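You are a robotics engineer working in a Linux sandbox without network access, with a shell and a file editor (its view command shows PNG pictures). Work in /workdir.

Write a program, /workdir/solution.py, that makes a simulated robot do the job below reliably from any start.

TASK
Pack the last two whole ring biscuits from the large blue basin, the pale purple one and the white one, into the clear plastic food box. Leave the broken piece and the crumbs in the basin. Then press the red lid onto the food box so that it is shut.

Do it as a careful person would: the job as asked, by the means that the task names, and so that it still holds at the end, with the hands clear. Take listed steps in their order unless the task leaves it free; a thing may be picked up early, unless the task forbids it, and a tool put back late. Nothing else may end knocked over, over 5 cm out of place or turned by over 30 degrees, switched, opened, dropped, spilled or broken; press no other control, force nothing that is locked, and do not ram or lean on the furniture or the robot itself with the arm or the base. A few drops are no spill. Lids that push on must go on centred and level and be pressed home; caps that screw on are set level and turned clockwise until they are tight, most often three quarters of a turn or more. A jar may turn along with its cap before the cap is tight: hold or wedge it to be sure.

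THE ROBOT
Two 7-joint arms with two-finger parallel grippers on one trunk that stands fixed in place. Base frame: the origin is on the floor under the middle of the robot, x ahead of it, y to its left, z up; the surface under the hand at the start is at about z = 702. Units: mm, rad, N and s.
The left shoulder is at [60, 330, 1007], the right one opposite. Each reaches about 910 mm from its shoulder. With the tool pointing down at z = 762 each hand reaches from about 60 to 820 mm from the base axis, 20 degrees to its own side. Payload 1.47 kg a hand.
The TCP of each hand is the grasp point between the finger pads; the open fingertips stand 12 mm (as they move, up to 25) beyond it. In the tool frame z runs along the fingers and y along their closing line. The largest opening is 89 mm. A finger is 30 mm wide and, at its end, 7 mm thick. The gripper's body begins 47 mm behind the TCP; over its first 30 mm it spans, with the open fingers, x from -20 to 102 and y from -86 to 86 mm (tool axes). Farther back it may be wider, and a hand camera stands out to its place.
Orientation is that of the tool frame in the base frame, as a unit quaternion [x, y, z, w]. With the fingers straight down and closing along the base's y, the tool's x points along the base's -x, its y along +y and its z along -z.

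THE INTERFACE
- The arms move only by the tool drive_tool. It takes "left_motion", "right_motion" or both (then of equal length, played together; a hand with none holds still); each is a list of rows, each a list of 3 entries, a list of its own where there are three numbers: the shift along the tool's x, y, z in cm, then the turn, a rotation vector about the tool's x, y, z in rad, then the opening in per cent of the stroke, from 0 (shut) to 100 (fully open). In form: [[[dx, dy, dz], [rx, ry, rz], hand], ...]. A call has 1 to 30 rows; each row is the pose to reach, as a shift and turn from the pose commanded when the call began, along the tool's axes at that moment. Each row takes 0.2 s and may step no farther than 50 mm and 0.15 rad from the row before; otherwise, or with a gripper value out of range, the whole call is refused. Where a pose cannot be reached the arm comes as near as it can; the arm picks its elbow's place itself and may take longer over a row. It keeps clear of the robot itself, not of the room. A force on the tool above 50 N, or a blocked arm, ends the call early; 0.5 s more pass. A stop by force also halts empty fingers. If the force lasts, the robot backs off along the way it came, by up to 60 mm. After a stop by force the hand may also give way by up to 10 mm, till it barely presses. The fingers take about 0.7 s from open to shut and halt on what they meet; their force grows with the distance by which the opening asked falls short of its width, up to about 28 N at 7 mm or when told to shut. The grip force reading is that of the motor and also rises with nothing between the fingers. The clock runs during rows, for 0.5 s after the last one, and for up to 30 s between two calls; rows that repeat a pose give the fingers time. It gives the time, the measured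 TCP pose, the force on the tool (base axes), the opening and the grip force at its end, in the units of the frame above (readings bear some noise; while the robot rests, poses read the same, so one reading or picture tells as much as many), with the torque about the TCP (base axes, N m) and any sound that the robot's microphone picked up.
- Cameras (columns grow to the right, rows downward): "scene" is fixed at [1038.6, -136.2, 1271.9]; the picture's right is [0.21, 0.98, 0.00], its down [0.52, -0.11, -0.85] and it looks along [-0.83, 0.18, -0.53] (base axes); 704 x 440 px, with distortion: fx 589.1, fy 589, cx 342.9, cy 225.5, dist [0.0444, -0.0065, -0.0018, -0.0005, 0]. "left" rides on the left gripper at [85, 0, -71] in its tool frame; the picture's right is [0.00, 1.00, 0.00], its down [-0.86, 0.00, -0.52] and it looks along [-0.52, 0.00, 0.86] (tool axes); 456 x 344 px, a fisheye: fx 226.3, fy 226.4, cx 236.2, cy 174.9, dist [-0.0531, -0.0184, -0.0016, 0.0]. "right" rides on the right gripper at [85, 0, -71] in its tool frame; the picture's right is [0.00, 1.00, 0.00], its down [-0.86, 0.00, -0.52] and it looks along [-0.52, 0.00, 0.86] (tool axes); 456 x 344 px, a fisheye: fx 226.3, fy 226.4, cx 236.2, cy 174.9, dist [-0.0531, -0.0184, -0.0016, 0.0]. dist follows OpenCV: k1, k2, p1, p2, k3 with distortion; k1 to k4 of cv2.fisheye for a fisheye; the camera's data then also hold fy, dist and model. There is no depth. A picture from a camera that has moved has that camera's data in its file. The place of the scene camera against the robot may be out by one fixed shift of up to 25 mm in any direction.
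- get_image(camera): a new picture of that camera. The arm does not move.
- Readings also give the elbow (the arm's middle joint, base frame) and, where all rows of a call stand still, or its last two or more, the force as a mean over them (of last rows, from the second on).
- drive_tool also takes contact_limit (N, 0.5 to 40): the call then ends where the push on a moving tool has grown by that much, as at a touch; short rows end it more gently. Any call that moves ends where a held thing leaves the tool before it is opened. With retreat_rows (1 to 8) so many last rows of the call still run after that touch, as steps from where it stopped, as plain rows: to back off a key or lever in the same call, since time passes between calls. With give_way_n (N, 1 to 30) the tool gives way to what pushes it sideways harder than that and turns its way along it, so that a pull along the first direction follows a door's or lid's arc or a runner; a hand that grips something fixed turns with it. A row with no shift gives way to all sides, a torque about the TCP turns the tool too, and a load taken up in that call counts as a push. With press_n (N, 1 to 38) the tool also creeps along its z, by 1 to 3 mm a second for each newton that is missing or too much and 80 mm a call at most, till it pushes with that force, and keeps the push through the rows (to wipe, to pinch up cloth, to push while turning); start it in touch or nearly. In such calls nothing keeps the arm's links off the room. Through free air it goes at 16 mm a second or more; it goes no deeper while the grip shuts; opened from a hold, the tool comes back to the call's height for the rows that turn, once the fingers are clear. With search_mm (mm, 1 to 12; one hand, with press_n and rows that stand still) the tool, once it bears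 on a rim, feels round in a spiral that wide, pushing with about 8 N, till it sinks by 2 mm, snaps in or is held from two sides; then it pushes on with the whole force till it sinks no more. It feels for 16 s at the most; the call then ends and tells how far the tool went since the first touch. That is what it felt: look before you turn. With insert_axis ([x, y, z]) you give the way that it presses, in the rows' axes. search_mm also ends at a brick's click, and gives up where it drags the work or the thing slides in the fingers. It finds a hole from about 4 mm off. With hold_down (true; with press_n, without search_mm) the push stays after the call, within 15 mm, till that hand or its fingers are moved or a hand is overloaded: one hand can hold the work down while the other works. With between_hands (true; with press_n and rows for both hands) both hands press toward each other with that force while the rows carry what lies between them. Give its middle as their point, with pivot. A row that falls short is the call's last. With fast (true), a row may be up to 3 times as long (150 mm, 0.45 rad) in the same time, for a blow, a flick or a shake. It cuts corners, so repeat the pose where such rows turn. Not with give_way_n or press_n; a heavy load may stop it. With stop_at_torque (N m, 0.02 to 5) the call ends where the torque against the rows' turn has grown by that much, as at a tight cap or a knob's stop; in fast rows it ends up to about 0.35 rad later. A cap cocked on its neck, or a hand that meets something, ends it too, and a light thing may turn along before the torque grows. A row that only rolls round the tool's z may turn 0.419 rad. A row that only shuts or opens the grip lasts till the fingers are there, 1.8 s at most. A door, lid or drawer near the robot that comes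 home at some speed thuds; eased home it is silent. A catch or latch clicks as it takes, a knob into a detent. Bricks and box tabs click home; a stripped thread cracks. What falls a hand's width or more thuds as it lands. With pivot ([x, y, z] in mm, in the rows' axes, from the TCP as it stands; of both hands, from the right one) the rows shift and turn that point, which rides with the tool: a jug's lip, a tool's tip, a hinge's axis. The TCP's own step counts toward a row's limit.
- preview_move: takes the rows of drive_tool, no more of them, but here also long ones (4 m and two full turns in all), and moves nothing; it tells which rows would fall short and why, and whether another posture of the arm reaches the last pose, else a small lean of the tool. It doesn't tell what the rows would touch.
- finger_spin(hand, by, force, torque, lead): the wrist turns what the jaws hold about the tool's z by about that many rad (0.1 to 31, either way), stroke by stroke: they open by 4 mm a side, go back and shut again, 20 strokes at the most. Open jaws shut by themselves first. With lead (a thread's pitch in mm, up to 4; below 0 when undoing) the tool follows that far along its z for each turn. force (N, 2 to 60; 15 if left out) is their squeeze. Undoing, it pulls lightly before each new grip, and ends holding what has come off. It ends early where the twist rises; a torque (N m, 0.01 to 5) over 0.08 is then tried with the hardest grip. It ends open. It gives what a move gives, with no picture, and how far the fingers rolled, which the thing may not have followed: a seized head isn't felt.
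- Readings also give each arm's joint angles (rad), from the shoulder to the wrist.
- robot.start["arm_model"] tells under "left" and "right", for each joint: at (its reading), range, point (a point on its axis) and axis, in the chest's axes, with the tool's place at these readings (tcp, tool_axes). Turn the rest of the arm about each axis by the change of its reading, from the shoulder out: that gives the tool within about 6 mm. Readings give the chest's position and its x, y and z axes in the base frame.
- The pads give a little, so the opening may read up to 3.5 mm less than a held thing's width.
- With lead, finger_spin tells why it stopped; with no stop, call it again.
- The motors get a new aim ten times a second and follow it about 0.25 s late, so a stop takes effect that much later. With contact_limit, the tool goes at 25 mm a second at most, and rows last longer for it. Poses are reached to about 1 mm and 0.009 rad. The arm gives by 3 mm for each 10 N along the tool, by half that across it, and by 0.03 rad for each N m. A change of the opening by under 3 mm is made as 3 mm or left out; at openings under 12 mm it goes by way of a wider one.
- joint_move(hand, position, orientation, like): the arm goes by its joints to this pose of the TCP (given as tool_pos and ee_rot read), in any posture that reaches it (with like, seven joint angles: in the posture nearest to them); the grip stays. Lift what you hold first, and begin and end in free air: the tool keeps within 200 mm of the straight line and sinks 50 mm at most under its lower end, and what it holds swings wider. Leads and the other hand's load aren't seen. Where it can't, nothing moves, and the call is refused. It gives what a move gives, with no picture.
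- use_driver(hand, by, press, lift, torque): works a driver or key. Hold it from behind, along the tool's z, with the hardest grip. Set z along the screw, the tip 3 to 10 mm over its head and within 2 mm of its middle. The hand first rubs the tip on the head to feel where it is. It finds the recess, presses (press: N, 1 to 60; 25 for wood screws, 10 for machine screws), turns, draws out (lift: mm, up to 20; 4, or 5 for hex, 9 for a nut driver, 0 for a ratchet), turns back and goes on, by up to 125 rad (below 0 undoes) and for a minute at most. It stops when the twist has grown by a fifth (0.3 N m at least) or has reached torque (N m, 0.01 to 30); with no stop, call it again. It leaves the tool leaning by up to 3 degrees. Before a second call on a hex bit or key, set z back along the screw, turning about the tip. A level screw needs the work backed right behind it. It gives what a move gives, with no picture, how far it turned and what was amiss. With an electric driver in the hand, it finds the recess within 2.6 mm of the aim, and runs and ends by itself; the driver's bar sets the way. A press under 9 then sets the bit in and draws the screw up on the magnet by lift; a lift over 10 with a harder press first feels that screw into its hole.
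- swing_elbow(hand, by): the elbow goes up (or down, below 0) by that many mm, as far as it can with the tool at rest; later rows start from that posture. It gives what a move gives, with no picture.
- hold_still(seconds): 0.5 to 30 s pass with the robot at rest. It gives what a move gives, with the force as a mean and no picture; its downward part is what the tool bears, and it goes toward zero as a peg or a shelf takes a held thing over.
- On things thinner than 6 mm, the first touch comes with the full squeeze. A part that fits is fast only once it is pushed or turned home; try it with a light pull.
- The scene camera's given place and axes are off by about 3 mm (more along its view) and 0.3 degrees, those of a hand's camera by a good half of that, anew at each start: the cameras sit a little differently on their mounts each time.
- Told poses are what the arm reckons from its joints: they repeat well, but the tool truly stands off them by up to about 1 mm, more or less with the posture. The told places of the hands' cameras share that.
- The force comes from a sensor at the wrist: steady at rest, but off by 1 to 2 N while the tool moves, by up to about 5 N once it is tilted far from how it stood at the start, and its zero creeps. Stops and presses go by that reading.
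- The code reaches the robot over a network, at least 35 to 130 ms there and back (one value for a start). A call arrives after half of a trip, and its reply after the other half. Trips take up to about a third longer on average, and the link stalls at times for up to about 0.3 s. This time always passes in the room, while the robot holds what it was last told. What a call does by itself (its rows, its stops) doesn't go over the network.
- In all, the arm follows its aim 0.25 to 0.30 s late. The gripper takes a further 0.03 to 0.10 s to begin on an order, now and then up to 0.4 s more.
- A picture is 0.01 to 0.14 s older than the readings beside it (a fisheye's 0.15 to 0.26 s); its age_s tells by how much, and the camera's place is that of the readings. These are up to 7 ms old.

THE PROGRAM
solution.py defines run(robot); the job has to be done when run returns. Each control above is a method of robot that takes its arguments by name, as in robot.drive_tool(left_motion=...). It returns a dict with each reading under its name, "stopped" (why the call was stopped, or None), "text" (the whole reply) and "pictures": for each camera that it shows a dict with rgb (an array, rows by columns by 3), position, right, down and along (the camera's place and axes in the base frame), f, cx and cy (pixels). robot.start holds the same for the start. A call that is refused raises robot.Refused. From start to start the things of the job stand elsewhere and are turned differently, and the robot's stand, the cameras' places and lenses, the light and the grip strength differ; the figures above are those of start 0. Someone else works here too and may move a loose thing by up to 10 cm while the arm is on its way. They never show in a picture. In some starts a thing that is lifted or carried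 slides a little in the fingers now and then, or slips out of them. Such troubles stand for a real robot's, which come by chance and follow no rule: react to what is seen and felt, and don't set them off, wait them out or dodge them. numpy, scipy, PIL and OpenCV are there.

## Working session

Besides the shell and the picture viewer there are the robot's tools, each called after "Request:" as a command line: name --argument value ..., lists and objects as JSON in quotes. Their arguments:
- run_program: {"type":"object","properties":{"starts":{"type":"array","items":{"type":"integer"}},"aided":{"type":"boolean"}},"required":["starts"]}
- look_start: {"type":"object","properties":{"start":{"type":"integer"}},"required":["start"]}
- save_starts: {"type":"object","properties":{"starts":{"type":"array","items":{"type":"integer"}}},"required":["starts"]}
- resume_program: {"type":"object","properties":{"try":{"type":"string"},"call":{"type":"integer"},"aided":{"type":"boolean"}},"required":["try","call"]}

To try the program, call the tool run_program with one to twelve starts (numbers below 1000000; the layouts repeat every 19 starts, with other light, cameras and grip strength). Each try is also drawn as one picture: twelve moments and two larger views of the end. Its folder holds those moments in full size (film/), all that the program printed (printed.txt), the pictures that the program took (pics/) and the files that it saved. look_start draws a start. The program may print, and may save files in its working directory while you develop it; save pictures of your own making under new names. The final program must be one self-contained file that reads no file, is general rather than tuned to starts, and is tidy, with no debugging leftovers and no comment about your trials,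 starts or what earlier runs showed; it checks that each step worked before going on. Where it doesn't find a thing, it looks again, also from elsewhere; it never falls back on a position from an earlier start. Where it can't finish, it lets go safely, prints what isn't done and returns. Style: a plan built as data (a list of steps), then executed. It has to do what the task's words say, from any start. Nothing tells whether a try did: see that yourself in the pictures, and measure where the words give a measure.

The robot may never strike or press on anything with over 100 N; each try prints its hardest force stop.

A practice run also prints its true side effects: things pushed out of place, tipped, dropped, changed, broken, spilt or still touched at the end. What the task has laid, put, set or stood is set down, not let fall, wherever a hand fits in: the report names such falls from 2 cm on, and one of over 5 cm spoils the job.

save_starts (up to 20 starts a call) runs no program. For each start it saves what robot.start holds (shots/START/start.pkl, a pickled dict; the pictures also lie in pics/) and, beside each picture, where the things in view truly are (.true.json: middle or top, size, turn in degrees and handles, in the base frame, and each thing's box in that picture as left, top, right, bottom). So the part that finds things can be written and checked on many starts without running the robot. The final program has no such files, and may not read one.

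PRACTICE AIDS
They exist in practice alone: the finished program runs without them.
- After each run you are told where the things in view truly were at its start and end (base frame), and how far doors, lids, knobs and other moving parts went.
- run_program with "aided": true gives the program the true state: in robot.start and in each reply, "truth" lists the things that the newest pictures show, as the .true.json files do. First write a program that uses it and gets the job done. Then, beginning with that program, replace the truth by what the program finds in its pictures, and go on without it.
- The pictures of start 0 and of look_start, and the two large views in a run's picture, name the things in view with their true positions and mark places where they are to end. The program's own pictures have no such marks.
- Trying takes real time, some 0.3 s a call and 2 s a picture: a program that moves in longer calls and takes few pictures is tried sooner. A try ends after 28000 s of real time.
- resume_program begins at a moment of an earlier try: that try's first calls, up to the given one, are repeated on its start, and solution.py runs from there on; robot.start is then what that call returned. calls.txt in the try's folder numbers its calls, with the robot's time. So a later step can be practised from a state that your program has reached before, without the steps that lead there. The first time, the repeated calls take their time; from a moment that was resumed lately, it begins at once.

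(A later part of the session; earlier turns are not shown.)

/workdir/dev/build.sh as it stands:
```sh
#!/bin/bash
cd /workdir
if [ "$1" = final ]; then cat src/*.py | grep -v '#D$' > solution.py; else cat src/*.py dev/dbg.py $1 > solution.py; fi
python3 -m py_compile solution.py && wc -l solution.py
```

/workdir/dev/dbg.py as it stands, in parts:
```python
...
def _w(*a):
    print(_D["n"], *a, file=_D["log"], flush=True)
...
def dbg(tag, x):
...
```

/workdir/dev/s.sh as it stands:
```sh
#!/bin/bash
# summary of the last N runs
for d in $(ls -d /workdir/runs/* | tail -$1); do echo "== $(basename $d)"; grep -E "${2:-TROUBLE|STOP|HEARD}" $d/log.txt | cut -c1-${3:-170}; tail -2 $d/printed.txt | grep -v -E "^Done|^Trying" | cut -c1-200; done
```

Request:
run_program --starts '[0,1,2,3,4,5,7,8,9,14]' --aided true

```text
start 0: the program crashed; ended at 59 s after 39 calls; force stops 0; side effects: none; picture: runs/020_start0/film.png
truly, at the start (base frame, mm): ring biscuit middle [595.0, 160.0, 712.0], turned -90.0 degrees; food box middle [458.0, -56.0, 732.0], turned -17.0 degrees; ring biscuit middle [535.0, 150.0, 711.0], turned -90.0 degrees; large serving basin middle [550.0, 160.0, 743.0], turned -90.0 degrees; icing crumb middle [486.0, 209.0, 708.0], turned -92.0 degrees; icing crumb middle [481.0, 199.0, 707.0], turned -92.0 degrees; broken biscuit middle [498.0, 192.0, 709.0], turned -92.0 degrees; icing crumb middle [502.0, 210.0, 708.0], turned -93.0 degrees; icing crumb middle [495.0, 165.0, 707.0], turned -92.0 degrees; lid middle [550.0, -230.0, 720.0], turned -90.0 degrees; taped biscuit carton middle [856.0, 161.0, 822.0], turned -88.0 degrees
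truly, at the end (base frame, mm): ring biscuit middle [595.0, 160.0, 712.0], turned -90.0 degrees; food box middle [458.0, -56.0, 732.0], turned -17.0 degrees; ring biscuit middle [535.0, 150.0, 711.0], turned -90.0 degrees; large serving basin middle [550.0, 160.0, 743.0], turned -90.0 degrees; broken biscuit middle [498.0, 192.0, 709.0], turned -92.0 degrees; icing crumb middle [495.0, 165.0, 707.0], turned -92.0 degrees; icing crumb middle [502.0, 210.0, 708.0], turned -93.0 degrees; icing crumb middle [486.0, 209.0, 708.0], turned -92.0 degrees; icing crumb middle [480.0, 188.0, 707.0], turned -92.0 degrees; icing crumb middle [481.0, 199.0, 707.0], turned -92.0 degrees; taped biscuit carton middle [856.0, 161.0, 822.0], turned -88.0 degrees; lid middle [550.0, -230.0, 720.0], turned -90.0 degrees; crumpled film bag middle [783.0, 467.0, 710.0], its own corners [[742.0, 413.0, 710.0], [811.0, 406.0, 711.0], [823.0, 516.0, 709.0], [753.0, 523.0, 709.0]], 100% lying open
Traceback (most recent call last):
  File "solution.py", line 1022, in run
    if not attempt(job, step):
           ~~~~~~~^^^^^^^^^^^
  File "solution.py", line 1011, in attempt
    step.action(job, **step.arguments)
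    ~~~~~~~~~~~^^^^^^^^^^^^^^^^^^^^^^^
  File "solution.py", line 864, in pack_ring
    self.pick_ring()
    ~~~~~~~~~~~~~~^^
  File "solution.py", line 806, in pick_ring
    ring, view = self.loose_ring()
                 ~~~~~~~~~~~~~~~^^
  File "solution.py", line 757, in loose_ring
    view = self.left.look_at(at_height(spot, TABLE), 215, 60)
  File "solution.py", line 575, in look_at
    return self.look()
           ~~~~~~~~~^^
  File "solution.py", line 563, in look
    picture = self.link.call("get_image", camera=self.side)["pictures"][self.side]
              ~~~~~~~~~~~~~~^^^^^^^^^^^^^^^^^^^^^^^^^^^^^^^
  File "solution.py", line 456, in call
    dbg_call(control, arguments, reply)  #D
    ~~~~~~~~^^^^^^^^^^^^^^^^^^^^^^^^^^^
  File "solution.py", line 1038, in dbg_call
    key = (t["name"], tuple(t["size"])); old = _D.setdefault(key, t)
                            ~^^^^^^^^
KeyError: 'size'

start 1: the program crashed; ended at 60 s after 39 calls; force stops 0; side effects: none; picture: runs/020_start1/film.png
truly, at the start (base frame, mm): ring biscuit middle [595.0, 210.0, 712.0], turned -90.0 degrees; food box middle [450.0, 39.0, 732.0], turned -176.0 degrees; ring biscuit middle [535.0, 200.0, 711.0], turned -90.0 degrees; large serving basin middle [550.0, 210.0, 743.0], turned -90.0 degrees; broken biscuit middle [498.0, 242.0, 709.0], turned -92.0 degrees; icing crumb middle [486.0, 259.0, 708.0], turned -92.0 degrees; icing crumb middle [495.0, 215.0, 707.0], turned -92.0 degrees; icing crumb middle [502.0, 260.0, 708.0], turned -93.0 degrees; lid middle [550.0, -180.0, 720.0], turned -90.0 degrees; taped biscuit carton middle [856.0, 211.0, 822.0], turned -88.0 degrees
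truly, at the end (base frame, mm): ring biscuit middle [595.0, 210.0, 712.0], turned -90.0 degrees; food box middle [450.0, 39.0, 732.0], turned -176.0 degrees; ring biscuit middle [535.0, 200.0, 711.0], turned -90.0 degrees; large serving basin middle [550.0, 210.0, 743.0], turned -90.0 degrees; broken biscuit middle [498.0, 242.0, 709.0], turned -92.0 degrees; icing crumb middle [495.0, 215.0, 707.0], turned -92.0 degrees; icing crumb middle [502.0, 260.0, 708.0], turned -93.0 degrees; icing crumb middle [480.0, 238.0, 707.0], turned -92.0 degrees; icing crumb middle [486.0, 259.0, 708.0], turned -92.0 degrees; taped biscuit carton middle [856.0, 211.0, 822.0], turned -88.0 degrees; lid middle [550.0, -180.0, 720.0], turned -90.0 degrees; crumpled film bag middle [783.0, 517.0, 710.0], its own corners [[742.0, 463.0, 710.0], [811.0, 456.0, 711.0], [823.0, 566.0, 709.0], [753.0, 573.0, 709.0]], 100% lying open; tongs middle [525.0, -690.0, 717.0], turned 2.0 degrees
Traceback (most recent call last):
  File "solution.py", line 1022, in run
    if not attempt(job, step):
           ~~~~~~~^^^^^^^^^^^
  File "solution.py", line 1011, in attempt
    step.action(job, **step.arguments)
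    ~~~~~~~~~~~^^^^^^^^^^^^^^^^^^^^^^^
  File "solution.py", line 864, in pack_ring
    self.pick_ring()
    ~~~~~~~~~~~~~~^^
  File "solution.py", line 806, in pick_ring
    ring, view = self.loose_ring()
                 ~~~~~~~~~~~~~~~^^
  File "solution.py", line 757, in loose_ring
    view = self.left.look_at(at_height(spot, TABLE), 215, 60)
  File "solution.py", line 575, in look_at
    return self.look()
           ~~~~~~~~~^^
  File "solution.py", line 563, in look
    picture = self.link.call("get_image", camera=self.side)["pictures"][self.side]
              ~~~~~~~~~~~~~~^^^^^^^^^^^^^^^^^^^^^^^^^^^^^^^
  File "solution.py", line 456, in call
    dbg_call(control, arguments, reply)  #D
    ~~~~~~~~^^^^^^^^^^^^^^^^^^^^^^^^^^^
  File "solution.py", line 1038, in dbg_call
    key = (t["name"], tuple(t["size"])); old = _D.setdefault(key, t)
                            ~^^^^^^^^
KeyError: 'size'

start 2: the program crashed; ended at 59 s after 39 calls; force stops 0; side effects: none; picture: runs/020_start2/film.png
truly, at the start (base frame, mm): ring biscuit middle [645.0, 210.0, 712.0], turned -90.0 degrees; food box middle [539.0, 14.0, 732.0], turned -156.0 degrees; ring biscuit middle [585.0, 200.0, 711.0], turned -90.0 degrees; lid middle [600.0, -180.0, 720.0], turned -90.0 degrees; large serving basin middle [600.0, 210.0, 743.0], turned -90.0 degrees; icing crumb middle [536.0, 259.0, 708.0], turned -92.0 degrees; broken biscuit middle [548.0, 242.0, 709.0], turned -92.0 degrees; icing crumb middle [552.0, 260.0, 708.0], turned -93.0 degrees; icing crumb middle [545.0, 215.0, 707.0], turned -92.0 degrees
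truly, at the end (base frame, mm): ring biscuit middle [645.0, 210.0, 712.0], turned -90.0 degrees; food box middle [539.0, 14.0, 732.0], turned -156.0 degrees; ring biscuit middle [585.0, 200.0, 711.0], turned -90.0 degrees; large serving basin middle [600.0, 210.0, 743.0], turned -90.0 degrees; broken biscuit middle [548.0, 242.0, 709.0], turned -92.0 degrees; icing crumb middle [545.0, 215.0, 707.0], turned -92.0 degrees; icing crumb middle [552.0, 260.0, 708.0], turned -93.0 degrees; icing crumb middle [530.0, 238.0, 707.0], turned -92.0 degrees; icing crumb middle [536.0, 259.0, 708.0], turned -92.0 degrees; taped biscuit carton middle [906.0, 211.0, 822.0], turned -88.0 degrees; lid middle [600.0, -180.0, 720.0], turned -90.0 degrees; crumpled film bag middle [833.0, 517.0, 710.0], its own corners [[792.0, 463.0, 710.0], [861.0, 456.0, 711.0], [873.0, 566.0, 709.0], [803.0, 573.0, 709.0]], 100% lying open; tongs middle [575.0, -690.0, 717.0], turned 2.0 degrees
Traceback (most recent call last):
  File "solution.py", line 1022, in run
    if not attempt(job, step):
           ~~~~~~~^^^^^^^^^^^
  File "solution.py", line 1011, in attempt
    step.action(job, **step.arguments)
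    ~~~~~~~~~~~^^^^^^^^^^^^^^^^^^^^^^^
  File "solution.py", line 864, in pack_ring
    self.pick_ring()
    ~~~~~~~~~~~~~~^^
  File "solution.py", line 806, in pick_ring
    ring, view = self.loose_ring()
                 ~~~~~~~~~~~~~~~^^
  File "solution.py", line 757, in loose_ring
    view = self.left.look_at(at_height(spot, TABLE), 215, 60)
  File "solution.py", line 575, in look_at
    return self.look()
           ~~~~~~~~~^^
  File "solution.py", line 563, in look
    picture = self.link.call("get_image", camera=self.side)["pictures"][self.side]
              ~~~~~~~~~~~~~~^^^^^^^^^^^^^^^^^^^^^^^^^^^^^^^
  File "solution.py", line 456, in call
    dbg_call(control, arguments, reply)  #D
    ~~~~~~~~^^^^^^^^^^^^^^^^^^^^^^^^^^^
  File "solution.py", line 1038, in dbg_call
    key = (t["name"], tuple(t["size"])); old = _D.setdefault(key, t)
                            ~^^^^^^^^
KeyError: 'size'

start 3: the program crashed; ended at 61 s after 39 calls; force stops 0; side effects: none; picture: runs/020_start3/film.png
truly, at the start (base frame, mm): ring biscuit middle [595.0, 260.0, 712.0], turned -90.0 degrees; food box middle [507.0, 22.0, 732.0], turned -4.0 degrees; ring biscuit middle [535.0, 250.0, 711.0], turned -90.0 degrees; large serving basin middle [550.0, 260.0, 743.0], turned -90.0 degrees; icing crumb middle [495.0, 265.0, 707.0], turned -92.0 degrees; broken biscuit middle [498.0, 292.0, 709.0], turned -92.0 degrees; icing crumb middle [486.0, 310.0, 708.0], turned -92.0 degrees; icing crumb middle [502.0, 310.0, 708.0], turned -93.0 degrees; lid middle [550.0, -130.0, 720.0], turned -90.0 degrees; taped biscuit carton middle [856.0, 261.0, 822.0], turned -88.0 degrees
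truly, at the end (base frame, mm): ring biscuit middle [595.0, 260.0, 712.0], turned -90.0 degrees; food box middle [507.0, 22.0, 732.0], turned -4.0 degrees; ring biscuit middle [535.0, 250.0, 711.0], turned -90.0 degrees; large serving basin middle [550.0, 260.0, 743.0], turned -90.0 degrees; broken biscuit middle [498.0, 292.0, 709.0], turned -92.0 degrees; icing crumb middle [495.0, 265.0, 707.0], turned -92.0 degrees; icing crumb middle [502.0, 310.0, 708.0], turned -93.0 degrees; icing crumb middle [480.0, 289.0, 707.0], turned -92.0 degrees; icing crumb middle [486.0, 310.0, 708.0], turned -92.0 degrees; taped biscuit carton middle [856.0, 261.0, 822.0], turned -88.0 degrees; lid middle [550.0, -130.0, 720.0], turned -90.0 degrees; tongs middle [526.0, -640.0, 717.0], turned 2.0 degrees; crumpled film bag middle [783.0, 568.0, 710.0], its own corners [[742.0, 513.0, 710.0], [811.0, 506.0, 711.0], [823.0, 616.0, 709.0], [753.0, 623.0, 709.0]], 100% lying open
Traceback (most recent call last):
  File "solution.py", line 1022, in run
    if not attempt(job, step):
           ~~~~~~~^^^^^^^^^^^
  File "solution.py", line 1011, in attempt
    step.action(job, **step.arguments)
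    ~~~~~~~~~~~^^^^^^^^^^^^^^^^^^^^^^^
  File "solution.py", line 864, in pack_ring
    self.pick_ring()
    ~~~~~~~~~~~~~~^^
  File "solution.py", line 806, in pick_ring
    ring, view = self.loose_ring()
                 ~~~~~~~~~~~~~~~^^
  File "solution.py", line 757, in loose_ring
    view = self.left.look_at(at_height(spot, TABLE), 215, 60)
  File "solution.py", line 575, in look_at
    return self.look()
           ~~~~~~~~~^^
  File "solution.py", line 563, in look
    picture = self.link.call("get_image", camera=self.side)["pictures"][self.side]
              ~~~~~~~~~~~~~~^^^^^^^^^^^^^^^^^^^^^^^^^^^^^^^
  File "solution.py", line 456, in call
    dbg_call(control, arguments, reply)  #D
    ~~~~~~~~^^^^^^^^^^^^^^^^^^^^^^^^^^^
  File "solution.py", line 1038, in dbg_call
    key = (t["name"], tuple(t["size"])); old = _D.setdefault(key, t)
                            ~^^^^^^^^
KeyError: 'size'

start 4: the program crashed; ended at 61 s after 39 calls; force stops 0; side effects: none; picture: runs/020_start4/film.png
truly, at the start (base frame, mm): ring biscuit middle [595.0, 260.0, 712.0], turned -90.0 degrees; food box middle [537.0, 47.0, 732.0], turned -20.0 degrees; ring biscuit middle [535.0, 250.0, 711.0], turned -90.0 degrees; large serving basin middle [550.0, 260.0, 743.0], turned -90.0 degrees; lid middle [550.0, -130.0, 720.0], turned -90.0 degrees; broken biscuit middle [498.0, 292.0, 709.0], turned -92.0 degrees; icing crumb middle [486.0, 309.0, 708.0], turned -92.0 degrees; icing crumb middle [495.0, 265.0, 707.0], turned -92.0 degrees; taped biscuit carton middle [856.0, 261.0, 822.0], turned -88.0 degrees
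truly, at the end (base frame, mm): ring biscuit middle [595.0, 260.0, 712.0], turned -90.0 degrees; food box middle [537.0, 47.0, 732.0], turned -20.0 degrees; ring biscuit middle [535.0, 250.0, 711.0], turned -90.0 degrees; large serving basin middle [550.0, 260.0, 743.0], turned -90.0 degrees; broken biscuit middle [498.0, 292.0, 709.0], turned -92.0 degrees; icing crumb middle [495.0, 265.0, 707.0], turned -92.0 degrees; icing crumb middle [486.0, 309.0, 708.0], turned -92.0 degrees; icing crumb middle [480.0, 288.0, 707.0], turned -92.0 degrees; taped biscuit carton middle [856.0, 261.0, 822.0], turned -88.0 degrees; lid middle [550.0, -130.0, 720.0], turned -90.0 degrees; tongs middle [525.0, -640.0, 717.0], turned 2.0 degrees; crumpled film bag middle [783.0, 567.0, 710.0], its own corners [[742.0, 513.0, 710.0], [811.0, 506.0, 711.0], [823.0, 616.0, 709.0], [753.0, 623.0, 709.0]], 100% lying open
Traceback (most recent call last):
  File "solution.py", line 1022, in run
    if not attempt(job, step):
           ~~~~~~~^^^^^^^^^^^
  File "solution.py", line 1011, in attempt
    step.action(job, **step.arguments)
    ~~~~~~~~~~~^^^^^^^^^^^^^^^^^^^^^^^
  File "solution.py", line 864, in pack_ring
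    self.pick_ring()
    ~~~~~~~~~~~~~~^^
  File "solution.py", line 806, in pick_ring
    ring, view = self.loose_ring()
                 ~~~~~~~~~~~~~~~^^
  File "solution.py", line 757, in loose_ring
    view = self.left.look_at(at_height(spot, TABLE), 215, 60)
  File "solution.py", line 575, in look_at
    return self.look()
           ~~~~~~~~~^^
  File "solution.py", line 563, in look
    picture = self.link.call("get_image", camera=self.side)["pictures"][self.side]
              ~~~~~~~~~~~~~~^^^^^^^^^^^^^^^^^^^^^^^^^^^^^^^
  File "solution.py", line 456, in call
    dbg_call(control, arguments, reply)  #D
    ~~~~~~~~^^^^^^^^^^^^^^^^^^^^^^^^^^^
  File "solution.py", line 1038, in dbg_call
    key = (t["name"], tuple(t["size"])); old = _D.setdefault(key, t)
                            ~^^^^^^^^
KeyError: 'size'

start 5: the program crashed; ended at 61 s after 39 calls; force stops 0; side effects: none; picture: runs/020_start5/film.png
truly, at the start (base frame, mm): ring biscuit middle [595.0, 260.0, 712.0], turned -90.0 degrees; food box middle [548.0, 63.0, 732.0], turned -145.0 degrees; ring biscuit middle [535.0, 250.0, 711.0], turned -90.0 degrees; lid middle [550.0, -130.0, 720.0], turned -90.0 degrees; large serving basin middle [550.0, 260.0, 743.0], turned -90.0 degrees; icing crumb middle [495.0, 265.0, 707.0], turned -92.0 degrees; icing crumb middle [480.0, 288.0, 707.0], turned -92.0 degrees; broken biscuit middle [498.0, 292.0, 709.0], turned -92.0 degrees
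truly, at the end (base frame, mm): ring biscuit middle [595.0, 260.0, 712.0], turned -90.0 degrees; food box middle [548.0, 63.0, 732.0], turned -145.0 degrees; ring biscuit middle [535.0, 250.0, 711.0], turned -90.0 degrees; large serving basin middle [550.0, 260.0, 743.0], turned -90.0 degrees; broken biscuit middle [498.0, 292.0, 709.0], turned -92.0 degrees; icing crumb middle [495.0, 265.0, 707.0], turned -92.0 degrees; icing crumb middle [480.0, 288.0, 707.0], turned -92.0 degrees; icing crumb middle [486.0, 309.0, 708.0], turned -92.0 degrees; taped biscuit carton middle [856.0, 261.0, 822.0], turned -88.0 degrees; lid middle [550.0, -130.0, 720.0], turned -90.0 degrees; tongs middle [525.0, -640.0, 717.0], turned 2.0 degrees; crumpled film bag middle [783.0, 567.0, 710.0], its own corners [[742.0, 513.0, 710.0], [811.0, 506.0, 711.0], [823.0, 616.0, 709.0], [753.0, 623.0, 709.0]], 100% lying open
Traceback (most recent call last):
  File "solution.py", line 1022, in run
    if not attempt(job, step):
           ~~~~~~~^^^^^^^^^^^
  File "solution.py", line 1011, in attempt
    step.action(job, **step.arguments)
    ~~~~~~~~~~~^^^^^^^^^^^^^^^^^^^^^^^
  File "solution.py", line 864, in pack_ring
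    self.pick_ring()
    ~~~~~~~~~~~~~~^^
  File "solution.py", line 806, in pick_ring
    ring, view = self.loose_ring()
                 ~~~~~~~~~~~~~~~^^
  File "solution.py", line 757, in loose_ring
    view = self.left.look_at(at_height(spot, TABLE), 215, 60)
  File "solution.py", line 575, in look_at
    return self.look()
           ~~~~~~~~~^^
  File "solution.py", line 563, in look
    picture = self.link.call("get_image", camera=self.side)["pictures"][self.side]
              ~~~~~~~~~~~~~~^^^^^^^^^^^^^^^^^^^^^^^^^^^^^^^
  File "solution.py", line 456, in call
    dbg_call(control, arguments, reply)  #D
    ~~~~~~~~^^^^^^^^^^^^^^^^^^^^^^^^^^^
  File "solution.py", line 1038, in dbg_call
    key = (t["name"], tuple(t["size"])); old = _D.setdefault(key, t)
                            ~^^^^^^^^
KeyError: 'size'

start 7: the program crashed; ended at 60 s after 39 calls; force stops 0; side effects: none; picture: runs/020_start7/film.png
truly, at the start (base frame, mm): ring biscuit middle [595.0, 210.0, 712.0], turned -90.0 degrees; food box middle [484.0, 23.0, 732.0], turned -8.0 degrees; ring biscuit middle [535.0, 200.0, 711.0], turned -90.0 degrees; large serving basin middle [550.0, 210.0, 743.0], turned -90.0 degrees; icing crumb middle [486.0, 259.0, 708.0], turned -92.0 degrees; lid middle [550.0, -180.0, 720.0], turned -90.0 degrees; icing crumb middle [502.0, 260.0, 708.0], turned -93.0 degrees; broken biscuit middle [498.0, 242.0, 709.0], turned -92.0 degrees; icing crumb middle [495.0, 215.0, 707.0], turned -92.0 degrees
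truly, at the end (base frame, mm): ring biscuit middle [595.0, 210.0, 712.0], turned -90.0 degrees; food box middle [484.0, 23.0, 732.0], turned -8.0 degrees; ring biscuit middle [535.0, 200.0, 711.0], turned -90.0 degrees; large serving basin middle [550.0, 210.0, 743.0], turned -90.0 degrees; broken biscuit middle [498.0, 242.0, 709.0], turned -92.0 degrees; icing crumb middle [495.0, 215.0, 707.0], turned -92.0 degrees; icing crumb middle [502.0, 260.0, 708.0], turned -93.0 degrees; icing crumb middle [486.0, 259.0, 708.0], turned -92.0 degrees; icing crumb middle [480.0, 238.0, 707.0], turned -92.0 degrees; taped biscuit carton middle [856.0, 211.0, 822.0], turned -88.0 degrees; lid middle [550.0, -180.0, 720.0], turned -90.0 degrees; crumpled film bag middle [783.0, 517.0, 710.0], its own corners [[742.0, 463.0, 710.0], [811.0, 456.0, 711.0], [823.0, 566.0, 709.0], [753.0, 573.0, 709.0]], 100% lying open; tongs middle [525.0, -690.0, 717.0], turned 2.0 degrees
Traceback (most recent call last):
  File "solution.py", line 1022, in run
    if not attempt(job, step):
           ~~~~~~~^^^^^^^^^^^
  File "solution.py", line 1011, in attempt
    step.action(job, **step.arguments)
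    ~~~~~~~~~~~^^^^^^^^^^^^^^^^^^^^^^^
  File "solution.py", line 864, in pack_ring
    self.pick_ring()
    ~~~~~~~~~~~~~~^^
  File "solution.py", line 806, in pick_ring
    ring, view = self.loose_ring()
                 ~~~~~~~~~~~~~~~^^
  File "solution.py", line 757, in loose_ring
    view = self.left.look_at(at_height(spot, TABLE), 215, 60)
  File "solution.py", line 575, in look_at
    return self.look()
           ~~~~~~~~~^^
  File "solution.py", line 563, in look
    picture = self.link.call("get_image", camera=self.side)["pictures"][self.side]
              ~~~~~~~~~~~~~~^^^^^^^^^^^^^^^^^^^^^^^^^^^^^^^
  File "solution.py", line 456, in call
    dbg_call(control, arguments, reply)  #D
    ~~~~~~~~^^^^^^^^^^^^^^^^^^^^^^^^^^^
  File "solution.py", line 1038, in dbg_call
    key = (t["name"], tuple(t["size"])); old = _D.setdefault(key, t)
                            ~^^^^^^^^
KeyError: 'size'

start 8: the program crashed; ended at 61 s after 39 calls; force stops 0; side effects: none; picture: runs/020_start8/film.png
truly, at the start (base frame, mm): ring biscuit middle [545.0, 260.0, 712.0], turned -90.0 degrees; food box middle [467.0, 53.0, 732.0], turned -95.0 degrees; ring biscuit middle [485.0, 250.0, 711.0], turned -90.0 degrees; lid middle [500.0, -130.0, 720.0], turned -90.0 degrees; large serving basin middle [500.0, 260.0, 743.0], turned -90.0 degrees; icing crumb middle [445.0, 265.0, 707.0], turned -92.0 degrees; broken biscuit middle [448.0, 292.0, 709.0], turned -92.0 degrees; icing crumb middle [430.0, 289.0, 707.0], turned -92.0 degrees; icing crumb middle [436.0, 310.0, 708.0], turned -92.0 degrees; icing crumb middle [452.0, 310.0, 708.0], turned -93.0 degrees; taped biscuit carton middle [806.0, 261.0, 822.0], turned -88.0 degrees
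truly, at the end (base frame, mm): ring biscuit middle [545.0, 260.0, 712.0], turned -90.0 degrees; food box middle [467.0, 53.0, 732.0], turned -95.0 degrees; ring biscuit middle [485.0, 250.0, 711.0], turned -90.0 degrees; large serving basin middle [500.0, 260.0, 743.0], turned -90.0 degrees; broken biscuit middle [448.0, 292.0, 709.0], turned -92.0 degrees; icing crumb middle [445.0, 265.0, 707.0], turned -92.0 degrees; icing crumb middle [436.0, 310.0, 708.0], turned -92.0 degrees; taped biscuit carton middle [806.0, 261.0, 822.0], turned -88.0 degrees; lid middle [500.0, -130.0, 720.0], turned -90.0 degrees; tongs middle [476.0, -640.0, 717.0], turned 2.0 degrees; crumpled film bag middle [733.0, 568.0, 710.0], its own corners [[692.0, 513.0, 710.0], [761.0, 506.0, 711.0], [773.0, 616.0, 709.0], [703.0, 623.0, 709.0]], 100% lying open
Traceback (most recent call last):
  File "solution.py", line 1022, in run
    if not attempt(job, step):
           ~~~~~~~^^^^^^^^^^^
  File "solution.py", line 1011, in attempt
    step.action(job, **step.arguments)
    ~~~~~~~~~~~^^^^^^^^^^^^^^^^^^^^^^^
  File "solution.py", line 864, in pack_ring
    self.pick_ring()
    ~~~~~~~~~~~~~~^^
  File "solution.py", line 806, in pick_ring
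    ring, view = self.loose_ring()
                 ~~~~~~~~~~~~~~~^^
  File "solution.py", line 757, in loose_ring
    view = self.left.look_at(at_height(spot, TABLE), 215, 60)
  File "solution.py", line 575, in look_at
    return self.look()
           ~~~~~~~~~^^
  File "solution.py", line 563, in look
    picture = self.link.call("get_image", camera=self.side)["pictures"][self.side]
              ~~~~~~~~~~~~~~^^^^^^^^^^^^^^^^^^^^^^^^^^^^^^^
  File "solution.py", line 456, in call
    dbg_call(control, arguments, reply)  #D
    ~~~~~~~~^^^^^^^^^^^^^^^^^^^^^^^^^^^
  File "solution.py", line 1038, in dbg_call
    key = (t["name"], tuple(t["size"])); old = _D.setdefault(key, t)
                            ~^^^^^^^^
KeyError: 'size'

start 9: the program crashed; ended at 63 s after 39 calls; force stops 0; side effects: none; picture: runs/020_start9/film.png
truly, at the start (base frame, mm): ring biscuit middle [645.0, 260.0, 712.0], turned -90.0 degrees; food box middle [501.0, 99.0, 732.0], turned 2.0 degrees; ring biscuit middle [585.0, 250.0, 711.0], turned -90.0 degrees; lid middle [600.0, -130.0, 720.0], turned -90.0 degrees; large serving basin middle [600.0, 260.0, 743.0], turned -90.0 degrees; icing crumb middle [536.0, 310.0, 708.0], turned -92.0 degrees; icing crumb middle [552.0, 310.0, 708.0], turned -93.0 degrees; broken biscuit middle [548.0, 292.0, 709.0], turned -92.0 degrees; icing crumb middle [545.0, 265.0, 707.0], turned -92.0 degrees
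truly, at the end (base frame, mm): ring biscuit middle [645.0, 260.0, 712.0], turned -90.0 degrees; food box middle [501.0, 99.0, 732.0], turned 2.0 degrees; ring biscuit middle [585.0, 250.0, 711.0], turned -90.0 degrees; large serving basin middle [600.0, 260.0, 743.0], turned -90.0 degrees; broken biscuit middle [548.0, 292.0, 709.0], turned -92.0 degrees; icing crumb middle [545.0, 265.0, 707.0], turned -92.0 degrees; icing crumb middle [552.0, 310.0, 708.0], turned -93.0 degrees; icing crumb middle [536.0, 310.0, 708.0], turned -92.0 degrees; taped biscuit carton middle [906.0, 261.0, 822.0], turned -88.0 degrees; crumpled film bag middle [833.0, 568.0, 710.0], its own corners [[792.0, 513.0, 710.0], [861.0, 506.0, 711.0], [873.0, 616.0, 709.0], [803.0, 623.0, 709.0]], 100% lying open; lid middle [600.0, -130.0, 720.0], turned -90.0 degrees; tongs middle [576.0, -640.0, 717.0], turned 2.0 degrees
Traceback (most recent call last):
  File "solution.py", line 1022, in run
    if not attempt(job, step):
           ~~~~~~~^^^^^^^^^^^
  File "solution.py", line 1011, in attempt
    step.action(job, **step.arguments)
    ~~~~~~~~~~~^^^^^^^^^^^^^^^^^^^^^^^
  File "solution.py", line 864, in pack_ring
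    self.pick_ring()
    ~~~~~~~~~~~~~~^^
  File "solution.py", line 806, in pick_ring
    ring, view = self.loose_ring()
                 ~~~~~~~~~~~~~~~^^
  File "solution.py", line 757, in loose_ring
    view = self.left.look_at(at_height(spot, TABLE), 215, 60)
  File "solution.py", line 575, in look_at
    return self.look()
           ~~~~~~~~~^^
  File "solution.py", line 563, in look
    picture = self.link.call("get_image", camera=self.side)["pictures"][self.side]
              ~~~~~~~~~~~~~~^^^^^^^^^^^^^^^^^^^^^^^^^^^^^^^
  File "solution.py", line 456, in call
    dbg_call(control, arguments, reply)  #D
    ~~~~~~~~^^^^^^^^^^^^^^^^^^^^^^^^^^^
  File "solution.py", line 1038, in dbg_call
    key = (t["name"], tuple(t["size"])); old = _D.setdefault(key, t)
                            ~^^^^^^^^
KeyError: 'size'

start 14: the program crashed; ended at 58 s after 39 calls; force stops 0; side effects: none; picture: runs/020_start14/film.png
truly, at the start (base frame, mm): ring biscuit middle [595.0, 210.0, 712.0], turned -90.0 degrees; food box middle [553.0, 26.0, 732.0], turned 171.0 degrees; ring biscuit middle [535.0, 200.0, 711.0], turned -90.0 degrees; lid middle [550.0, -180.0, 720.0], turned -90.0 degrees; large serving basin middle [550.0, 210.0, 743.0], turned -90.0 degrees; icing crumb middle [480.0, 238.0, 707.0], turned -92.0 degrees; icing crumb middle [481.0, 249.0, 707.0], turned -92.0 degrees; icing crumb middle [486.0, 259.0, 708.0], turned -92.0 degrees; broken biscuit middle [498.0, 242.0, 709.0], turned -92.0 degrees; icing crumb middle [495.0, 215.0, 707.0], turned -92.0 degrees; icing crumb middle [502.0, 260.0, 708.0], turned -93.0 degrees
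truly, at the end (base frame, mm): ring biscuit middle [595.0, 210.0, 712.0], turned -90.0 degrees; food box middle [553.0, 26.0, 732.0], turned 171.0 degrees; ring biscuit middle [535.0, 200.0, 711.0], turned -90.0 degrees; large serving basin middle [550.0, 210.0, 743.0], turned -90.0 degrees; broken biscuit middle [498.0, 242.0, 709.0], turned -92.0 degrees; icing crumb middle [495.0, 215.0, 707.0], turned -92.0 degrees; icing crumb middle [502.0, 260.0, 708.0], turned -93.0 degrees; icing crumb middle [486.0, 259.0, 708.0], turned -92.0 degrees; icing crumb middle [480.0, 238.0, 707.0], turned -92.0 degrees; icing crumb middle [481.0, 249.0, 707.0], turned -92.0 degrees; taped biscuit carton middle [856.0, 211.0, 822.0], turned -88.0 degrees; lid middle [550.0, -180.0, 720.0], turned -90.0 degrees; crumpled film bag middle [783.0, 517.0, 710.0], its own corners [[742.0, 463.0, 710.0], [811.0, 456.0, 711.0], [823.0, 566.0, 709.0], [753.0, 573.0, 709.0]], 100% lying open; tongs middle [525.0, -690.0, 717.0], turned 2.0 degrees
Traceback (most recent call last):
  File "solution.py", line 1022, in run
    if not attempt(job, step):
           ~~~~~~~^^^^^^^^^^^
  File "solution.py", line 1011, in attempt
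    step.action(job, **step.arguments)
    ~~~~~~~~~~~^^^^^^^^^^^^^^^^^^^^^^^
  File "solution.py", line 864, in pack_ring
    self.pick_ring()
    ~~~~~~~~~~~~~~^^
  File "solution.py", line 806, in pick_ring
    ring, view = self.loose_ring()
                 ~~~~~~~~~~~~~~~^^
  File "solution.py", line 757, in loose_ring
    view = self.left.look_at(at_height(spot, TABLE), 215, 60)
  File "solution.py", line 575, in look_at
    return self.look()
           ~~~~~~~~~^^
  File "solution.py", line 563, in look
    picture = self.link.call("get_image", camera=self.side)["pictures"][self.side]
              ~~~~~~~~~~~~~~^^^^^^^^^^^^^^^^^^^^^^^^^^^^^^^
  File "solution.py", line 456, in call
    dbg_call(control, arguments, reply)  #D
    ~~~~~~~~^^^^^^^^^^^^^^^^^^^^^^^^^^^
  File "solution.py", line 1038, in dbg_call
    key = (t["name"], tuple(t["size"])); old = _D.setdefault(key, t)
                            ~^^^^^^^^
KeyError: 'size'
```

```bash
cd /workdir; dev/s.sh 10
```

```text
== 020_start0
                            ~^^^^^^^^
KeyError: 'size'
== 020_start1
                            ~^^^^^^^^
KeyError: 'size'
== 020_start14
                            ~^^^^^^^^
KeyError: 'size'
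== 020_start2
                            ~^^^^^^^^
KeyError: 'size'
== 020_start3
                            ~^^^^^^^^
KeyError: 'size'
== 020_start4
                            ~^^^^^^^^
KeyError: 'size'
== 020_start5
                            ~^^^^^^^^
KeyError: 'size'
== 020_start7
                            ~^^^^^^^^
KeyError: 'size'
== 020_start8
                            ~^^^^^^^^
KeyError: 'size'
== 020_start9
                            ~^^^^^^^^
KeyError: 'size'
```

```bash
cd /workdir && python3 - <<'EOF'
p='dev/dbg.py'; s=open(p).read()
s=s.replace('''            key = (t["name"], tuple''','''            if not all(k in t for k in ("size", "centre", "yaw", "tilt")): continue
            key = (t["name"], tuple''')
s+='''
_run = run
def run(robot):
    import traceback
    try: _run(robot)
    except Exception:
        _w("TROUBLE CRASH", traceback.format_exc())
'''
open(p,'w').write(s)
EOF
dev/build.sh; grep -h mount runs/020*/log.txt | cut -c1-150
```

```text
1063 solution.py
19 box [457.5 -56.5 763.0] yaw -17.2 tilt 0.0 s0.97 v1.00 mount [-0.6 -0.4 -0.2] [-0.12 -0.03 -0.02] | T [458 -56 732] -17 t0
30 box [457.8 -56.2 763.0] yaw -17.1 tilt 0.0 s0.94 v1.00 mount [1.1 -1.0 -1.8] [-0.06 -0.02 -0.03] | T [458 -56 732] -17 t0
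19 box [450.1 38.7 763.0] yaw 3.9 tilt 0.0 s0.95 v1.00 mount [0.3 0.2 -0.1] [-0.01 0.05 0.02] | T [450 39 732] -176 t0
30 box [450.1 38.4 763.0] yaw 3.7 tilt 0.0 s0.95 v1.00 mount [1.9 0.4 0.2] [-0.13 0.15 0.07] | T [450 39 732] -176 t0
19 box [553.2 25.6 763.0] yaw -9.0 tilt 0.0 s0.94 v1.00 mount [2.5 1.5 -0.0] [-0.13 0.16 0.08] | T [553 26 732] 171 t0
30 box [552.3 25.7 763.0] yaw -9.2 tilt 0.0 s0.92 v1.00 mount [1.5 1.8 0.1] [-0.03 -0.02 -0.02] | T [553 26 732] 171 t0
19 box [538.4 14.2 763.0] yaw 23.6 tilt 0.0 s0.94 v1.00 mount [1.1 0.7 0.4] [-0.08 0.06 0.03] | T [539 14 732] -156 t0
30 box [538.9 13.7 763.0] yaw 23.8 tilt 0.0 s0.95 v1.00 mount [-0.2 3.1 -1.5] [-0.01 -0.05 -0.02] | T [539 14 732] -156 t0
19 box [507.4 21.1 763.0] yaw -3.9 tilt 0.0 s0.91 v1.00 mount [0.4 0.9 1.4] [0.01 0.06 0.03] | T [507 22 732] -4 t0
30 box [506.6 22.0 763.0] yaw -3.8 tilt 0.0 s0.93 v1.00 mount [1.1 0.9 -1.5] [-0.10 0.04 0.00] | T [507 22 732] -4 t0
19 box [535.7 47.5 763.0] yaw -19.9 tilt 0.0 s0.94 v1.00 mount [0.9 0.7 -1.1] [-0.06 0.10 0.05] | T [537 47 732] -20 t0
30 box [537.1 46.6 763.0] yaw -19.9 tilt 0.0 s0.94 v1.00 mount [0.1 0.2 -1.0] [0.00 0.01 0.00] | T [537 47 732] -20 t0
19 box [547.6 62.3 763.0] yaw 35.1 tilt 0.0 s0.92 v1.00 mount [-0.8 0.4 -1.8] [-0.09 -0.04 -0.01] | T [548 63 732] -145 t0
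30 box [548.5 63.5 763.0] yaw 35.0 tilt 0.0 s0.97 v1.00 mount [0.8 1.1 -1.3] [0.14 0.14 0.08] | T [548 63 732] -145 t0
19 box [483.9 22.5 763.0] yaw -7.7 tilt 0.0 s0.95 v1.00 mount [2.1 -1.2 1.9] [-0.07 0.09 0.03] | T [484 23 732] -8 t0
30 box [484.0 24.0 763.0] yaw -7.6 tilt 0.0 s0.94 v1.00 mount [1.2 2.9 -2.4] [-0.15 -0.01 -0.01] | T [484 23 732] -8 t0
19 box [466.9 52.4 763.0] yaw 85.0 tilt 0.0 s0.95 v1.00 mount [1.6 1.3 -3.6] [-0.06 0.17 0.09] | T [467 53 732] -95 t0
30 box [467.0 53.7 763.0] yaw 85.1 tilt 0.0 s0.95 v1.00 mount [-0.2 3.1 -2.4] [-0.15 -0.03 -0.02] | T [467 53 732] -95 t0
19 box [501.6 98.5 763.0] yaw 2.2 tilt 0.0 s0.92 v1.00 mount [1.3 1.5 -0.5] [-0.15 0.10 0.05] | T [501 99 732] 2 t0
30 box [501.2 99.5 763.0] yaw 2.1 tilt 0.0 s0.95 v1.00 mount [-1.4 1.0 -1.0] [-0.09 -0.04 -0.00] | T [501 99 732] 2 t0
```

Request:
run_program --starts '[0,1,2,3,4,5,8,14]' --aided true

```text
start 0: the program ran to its end; ended at 261 s after 143 calls; force stops 0; side effects: none; picture: runs/021_start0/film.png
truly, at the start (base frame, mm): ring biscuit middle [595.0, 160.0, 712.0], turned -90.0 degrees; food box middle [458.0, -56.0, 732.0], turned -17.0 degrees; ring biscuit middle [535.0, 150.0, 711.0], turned -90.0 degrees; large serving basin middle [550.0, 160.0, 743.0], turned -90.0 degrees; icing crumb middle [486.0, 209.0, 708.0], turned -92.0 degrees; icing crumb middle [481.0, 199.0, 707.0], turned -92.0 degrees; broken biscuit middle [498.0, 192.0, 709.0], turned -92.0 degrees; icing crumb middle [502.0, 210.0, 708.0], turned -93.0 degrees; icing crumb middle [495.0, 165.0, 707.0], turned -92.0 degrees; lid middle [550.0, -230.0, 720.0], turned -90.0 degrees; taped biscuit carton middle [856.0, 161.0, 822.0], turned -88.0 degrees
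truly, at the end (base frame, mm): ring biscuit middle [478.0, -68.0, 713.0], turned -36.0 degrees; food box middle [454.0, -59.0, 732.0], turned -17.0 degrees; ring biscuit middle [432.0, -53.0, 712.0], turned -47.0 degrees; icing crumb middle [487.0, 209.0, 708.0], turned -92.0 degrees; icing crumb middle [502.0, 210.0, 708.0], turned -93.0 degrees; icing crumb middle [481.0, 199.0, 707.0], turned -92.0 degrees; broken biscuit middle [498.0, 192.0, 709.0], turned -92.0 degrees; large serving basin middle [550.0, 159.0, 743.0], turned -90.0 degrees; icing crumb middle [495.0, 165.0, 707.0], turned -92.0 degrees; lid middle [454.0, -59.0, 761.0], turned -17.0 degrees
Done: both ring biscuits are in the food box, and its lid has snapped shut.

start 1: the program ran to its end; ended at 254 s after 140 calls; force stops 0; side effects: none; picture: runs/021_start1/film.png
truly, at the start (base frame, mm): ring biscuit middle [595.0, 210.0, 712.0], turned -90.0 degrees; food box middle [450.0, 39.0, 732.0], turned -176.0 degrees; ring biscuit middle [535.0, 200.0, 711.0], turned -90.0 degrees; large serving basin middle [550.0, 210.0, 743.0], turned -90.0 degrees; broken biscuit middle [498.0, 242.0, 709.0], turned -92.0 degrees; icing crumb middle [486.0, 259.0, 708.0], turned -92.0 degrees; icing crumb middle [495.0, 215.0, 707.0], turned -92.0 degrees; icing crumb middle [502.0, 260.0, 708.0], turned -93.0 degrees; lid middle [550.0, -180.0, 720.0], turned -90.0 degrees; taped biscuit carton middle [856.0, 211.0, 822.0], turned -88.0 degrees
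truly, at the end (base frame, mm): ring biscuit middle [475.0, 35.0, 713.0], turned -15.0 degrees; food box middle [449.0, 35.0, 732.0], turned -176.0 degrees; ring biscuit middle [426.0, 32.0, 712.0], turned -26.0 degrees; icing crumb middle [487.0, 259.0, 708.0], turned -92.0 degrees; icing crumb middle [502.0, 260.0, 708.0], turned -93.0 degrees; large serving basin middle [550.0, 209.0, 743.0], turned -90.0 degrees; icing crumb middle [480.0, 238.0, 707.0], turned -92.0 degrees; broken biscuit middle [498.0, 241.0, 709.0], turned -92.0 degrees; icing crumb middle [495.0, 214.0, 707.0], turned -92.0 degrees; icing crumb middle [533.0, 165.0, 706.0], turned -92.0 degrees; lid middle [449.0, 35.0, 761.0], turned 4.0 degrees; tongs middle [525.0, -690.0, 717.0], turned 2.0 degrees
Done: both ring biscuits are in the food box, and its lid has snapped shut.

start 2: the program ran to its end; ended at 248 s after 138 calls; force stops 0; side effects: none; picture: runs/021_start2/film.png
truly, at the start (base frame, mm): ring biscuit middle [645.0, 210.0, 712.0], turned -90.0 degrees; food box middle [539.0, 14.0, 732.0], turned -156.0 degrees; ring biscuit middle [585.0, 200.0, 711.0], turned -90.0 degrees; lid middle [600.0, -180.0, 720.0], turned -90.0 degrees; large serving basin middle [600.0, 210.0, 743.0], turned -90.0 degrees; icing crumb middle [536.0, 259.0, 708.0], turned -92.0 degrees; broken biscuit middle [548.0, 242.0, 709.0], turned -92.0 degrees; icing crumb middle [552.0, 260.0, 708.0], turned -93.0 degrees; icing crumb middle [545.0, 215.0, 707.0], turned -92.0 degrees
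truly, at the end (base frame, mm): ring biscuit middle [568.0, 19.0, 713.0], turned 5.0 degrees; food box middle [544.0, 11.0, 732.0], turned -156.0 degrees; ring biscuit middle [524.0, 1.0, 712.0], turned 174.0 degrees; icing crumb middle [537.0, 259.0, 708.0], turned -92.0 degrees; icing crumb middle [552.0, 260.0, 708.0], turned -93.0 degrees; broken biscuit middle [548.0, 242.0, 709.0], turned -92.0 degrees; large serving basin middle [600.0, 209.0, 743.0], turned -90.0 degrees; icing crumb middle [545.0, 215.0, 707.0], turned -92.0 degrees; lid middle [544.0, 11.0, 761.0], turned -156.0 degrees; tongs middle [575.0, -690.0, 717.0], turned 2.0 degrees
Done: both ring biscuits are in the food box, and its lid has snapped shut.

start 3: the program ran to its end; ended at 242 s after 163 calls; force stops 0; side effects: biscuit broken; picture: runs/021_start3/film.png
truly, at the start (base frame, mm): ring biscuit middle [595.0, 260.0, 712.0], turned -90.0 degrees; food box middle [507.0, 22.0, 732.0], turned -4.0 degrees; ring biscuit middle [535.0, 250.0, 711.0], turned -90.0 degrees; large serving basin middle [550.0, 260.0, 743.0], turned -90.0 degrees; icing crumb middle [495.0, 265.0, 707.0], turned -92.0 degrees; broken biscuit middle [498.0, 292.0, 709.0], turned -92.0 degrees; icing crumb middle [486.0, 310.0, 708.0], turned -92.0 degrees; icing crumb middle [502.0, 310.0, 708.0], turned -93.0 degrees; lid middle [550.0, -130.0, 720.0], turned -90.0 degrees; taped biscuit carton middle [856.0, 261.0, 822.0], turned -88.0 degrees
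truly, at the end (base frame, mm): ring biscuit middle [530.0, 20.0, 713.0], turned -18.0 degrees; food box middle [507.0, 22.0, 732.0], turned -4.0 degrees; ring biscuit middle [7850.0, -3700.0, -59994.0], turned -90.0 degrees; large serving basin middle [550.0, 260.0, 743.0], turned -90.0 degrees; icing crumb middle [486.0, 310.0, 708.0], turned -92.0 degrees; icing crumb middle [502.0, 310.0, 708.0], turned -93.0 degrees; broken biscuit middle [498.0, 292.0, 709.0], turned -92.0 degrees; icing crumb middle [495.0, 265.0, 707.0], turned -92.0 degrees; lid middle [550.0, -130.0, 720.0], turned -90.0 degrees; tongs middle [526.0, -640.0, 717.0], turned 2.0 degrees
Trying to pack the second ring biscuit: the fingers closed on nothing
Trying to pack the second ring biscuit: no loose ring biscuit is in sight
Trying to pack the second ring biscuit: no loose ring biscuit is in sight
Trying to pack the second ring biscuit: no loose ring biscuit is in sight
Not done: pack the second ring biscuit; lay the lid on the box; press the lid shut

start 4: the program ran to its end; ended at 286 s after 162 calls; force stops 0; side effects: none; picture: runs/021_start4/film.png
truly, at the start (base frame, mm): ring biscuit middle [595.0, 260.0, 712.0], turned -90.0 degrees; food box middle [537.0, 47.0, 732.0], turned -20.0 degrees; ring biscuit middle [535.0, 250.0, 711.0], turned -90.0 degrees; large serving basin middle [550.0, 260.0, 743.0], turned -90.0 degrees; lid middle [550.0, -130.0, 720.0], turned -90.0 degrees; broken biscuit middle [498.0, 292.0, 709.0], turned -92.0 degrees; icing crumb middle [486.0, 309.0, 708.0], turned -92.0 degrees; icing crumb middle [495.0, 265.0, 707.0], turned -92.0 degrees; taped biscuit carton middle [856.0, 261.0, 822.0], turned -88.0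 degrees
truly, at the end (base frame, mm): ring biscuit middle [553.0, 32.0, 713.0], turned -36.0 degrees; food box middle [533.0, 43.0, 732.0], turned -20.0 degrees; ring biscuit middle [512.0, 49.0, 712.0], turned -95.0 degrees; large serving basin middle [550.0, 260.0, 743.0], turned -90.0 degrees; icing crumb middle [486.0, 309.0, 708.0], turned -92.0 degrees; broken biscuit middle [498.0, 292.0, 709.0], turned -92.0 degrees; icing crumb middle [495.0, 265.0, 707.0], turned -92.0 degrees; tongs middle [525.0, -640.0, 717.0], turned 2.0 degrees; lid middle [533.0, 42.0, 763.0], turned -20.0 degrees
Trying to lay the lid on the box: stopped in row 6 (right hand): the held thing left the tool; the commanded pose is now the measured one
Done: both ring biscuits are in the food box, and its lid has snapped shut.

start 5: the program ran to its end; ended at 270 s after 192 calls; force stops 0; side effects: none; picture: runs/021_start5/film.png
truly, at the start (base frame, mm): ring biscuit middle [595.0, 260.0, 712.0], turned -90.0 degrees; food box middle [548.0, 63.0, 732.0], turned -145.0 degrees; ring biscuit middle [535.0, 250.0, 711.0], turned -90.0 degrees; lid middle [550.0, -130.0, 720.0], turned -90.0 degrees; large serving basin middle [550.0, 260.0, 743.0], turned -90.0 degrees; icing crumb middle [495.0, 265.0, 707.0], turned -92.0 degrees; icing crumb middle [480.0, 288.0, 707.0], turned -92.0 degrees; broken biscuit middle [498.0, 292.0, 709.0], turned -92.0 degrees
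truly, at the end (base frame, mm): ring biscuit middle [568.0, 76.0, 713.0], turned 16.0 degrees; food box middle [548.0, 63.0, 732.0], turned -145.0 degrees; ring biscuit middle [568.0, 76.0, 726.0], turned -41.0 degrees; large serving basin middle [550.0, 260.0, 743.0], turned -90.0 degrees; icing crumb middle [486.0, 309.0, 708.0], turned -92.0 degrees; icing crumb middle [480.0, 288.0, 707.0], turned -92.0 degrees; broken biscuit middle [498.0, 292.0, 709.0], turned -92.0 degrees; icing crumb middle [495.0, 265.0, 707.0], turned -92.0 degrees; lid middle [550.0, -130.0, 720.0], turned -90.0 degrees; tongs middle [525.0, -640.0, 717.0], turned 2.0 degrees
Trying to pack the first ring biscuit: the ring is not seen in the box
Trying to pack the second ring biscuit: no loose ring biscuit is in sight
Trying to pack the second ring biscuit: no loose ring biscuit is in sight
Trying to pack the second ring biscuit: no loose ring biscuit is in sight
Trying to pack the second ring biscuit: no loose ring biscuit is in sight
Not done: pack the second ring biscuit; lay the lid on the box; press the lid shut

start 8: the program ran to its end; ended at 247 s after 138 calls; force stops 0; side effects: none; picture: runs/021_start8/film.png
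truly, at the start (base frame, mm): ring biscuit middle [545.0, 260.0, 712.0], turned -90.0 degrees; food box middle [467.0, 53.0, 732.0], turned -95.0 degrees; ring biscuit middle [485.0, 250.0, 711.0], turned -90.0 degrees; lid middle [500.0, -130.0, 720.0], turned -90.0 degrees; large serving basin middle [500.0, 260.0, 743.0], turned -90.0 degrees; icing crumb middle [445.0, 265.0, 707.0], turned -92.0 degrees; broken biscuit middle [448.0, 292.0, 709.0], turned -92.0 degrees; icing crumb middle [430.0, 289.0, 707.0], turned -92.0 degrees; icing crumb middle [436.0, 310.0, 708.0], turned -92.0 degrees; icing crumb middle [452.0, 310.0, 708.0], turned -93.0 degrees; taped biscuit carton middle [806.0, 261.0, 822.0], turned -88.0 degrees
truly, at the end (base frame, mm): ring biscuit middle [463.0, 83.0, 713.0], turned -114.0 degrees; food box middle [463.0, 59.0, 732.0], turned -95.0 degrees; ring biscuit middle [459.0, 35.0, 713.0], turned -173.0 degrees; large serving basin middle [500.0, 260.0, 743.0], turned -90.0 degrees; icing crumb middle [436.0, 310.0, 708.0], turned -92.0 degrees; icing crumb middle [452.0, 310.0, 708.0], turned -93.0 degrees; icing crumb middle [431.0, 299.0, 707.0], turned -92.0 degrees; broken biscuit middle [448.0, 292.0, 709.0], turned -92.0 degrees; icing crumb middle [430.0, 289.0, 707.0], turned -92.0 degrees; icing crumb middle [445.0, 265.0, 707.0], turned -92.0 degrees; tongs middle [476.0, -640.0, 717.0], turned 2.0 degrees; lid middle [463.0, 59.0, 761.0], turned -95.0 degrees; taped biscuit carton middle [806.0, 261.0, 822.0], turned -88.0 degrees
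Done: both ring biscuits are in the food box, and its lid has snapped shut.

start 14: the program ran to its end; ended at 304 s after 181 calls; force stops 0; side effects: none; picture: runs/021_start14/film.png
truly, at the start (base frame, mm): ring biscuit middle [595.0, 210.0, 712.0], turned -90.0 degrees; food box middle [553.0, 26.0, 732.0], turned 171.0 degrees; ring biscuit middle [535.0, 200.0, 711.0], turned -90.0 degrees; lid middle [550.0, -180.0, 720.0], turned -90.0 degrees; large serving basin middle [550.0, 210.0, 743.0], turned -90.0 degrees; icing crumb middle [480.0, 238.0, 707.0], turned -92.0 degrees; icing crumb middle [481.0, 249.0, 707.0], turned -92.0 degrees; icing crumb middle [486.0, 259.0, 708.0], turned -92.0 degrees; broken biscuit middle [498.0, 242.0, 709.0], turned -92.0 degrees; icing crumb middle [495.0, 215.0, 707.0], turned -92.0 degrees; icing crumb middle [502.0, 260.0, 708.0], turned -93.0 degrees
truly, at the end (base frame, mm): ring biscuit middle [575.0, 17.0, 713.0], turned -27.0 degrees; food box middle [551.0, 21.0, 732.0], turned 171.0 degrees; ring biscuit middle [528.0, 24.0, 712.0], turned -80.0 degrees; icing crumb middle [486.0, 259.0, 708.0], turned -92.0 degrees; icing crumb middle [502.0, 260.0, 708.0], turned -93.0 degrees; icing crumb middle [481.0, 249.0, 707.0], turned -92.0 degrees; large serving basin middle [550.0, 210.0, 743.0], turned -90.0 degrees; icing crumb middle [480.0, 238.0, 707.0], turned -92.0 degrees; broken biscuit middle [498.0, 242.0, 709.0], turned -92.0 degrees; icing crumb middle [495.0, 215.0, 707.0], turned -92.0 degrees; tongs middle [525.0, -690.0, 717.0], turned 2.0 degrees; lid middle [551.0, 21.0, 761.0], turned -9.0 degrees
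Trying to lay the lid on the box: stopped in row 12 (right hand): the held thing left the tool; the commanded pose is now the measured one
Trying to lay the lid on the box: stopped in row 8 (right hand): the held thing left the tool; the commanded pose is now the measured one
Done: both ring biscuits are in the food box, and its lid has snapped shut.
```

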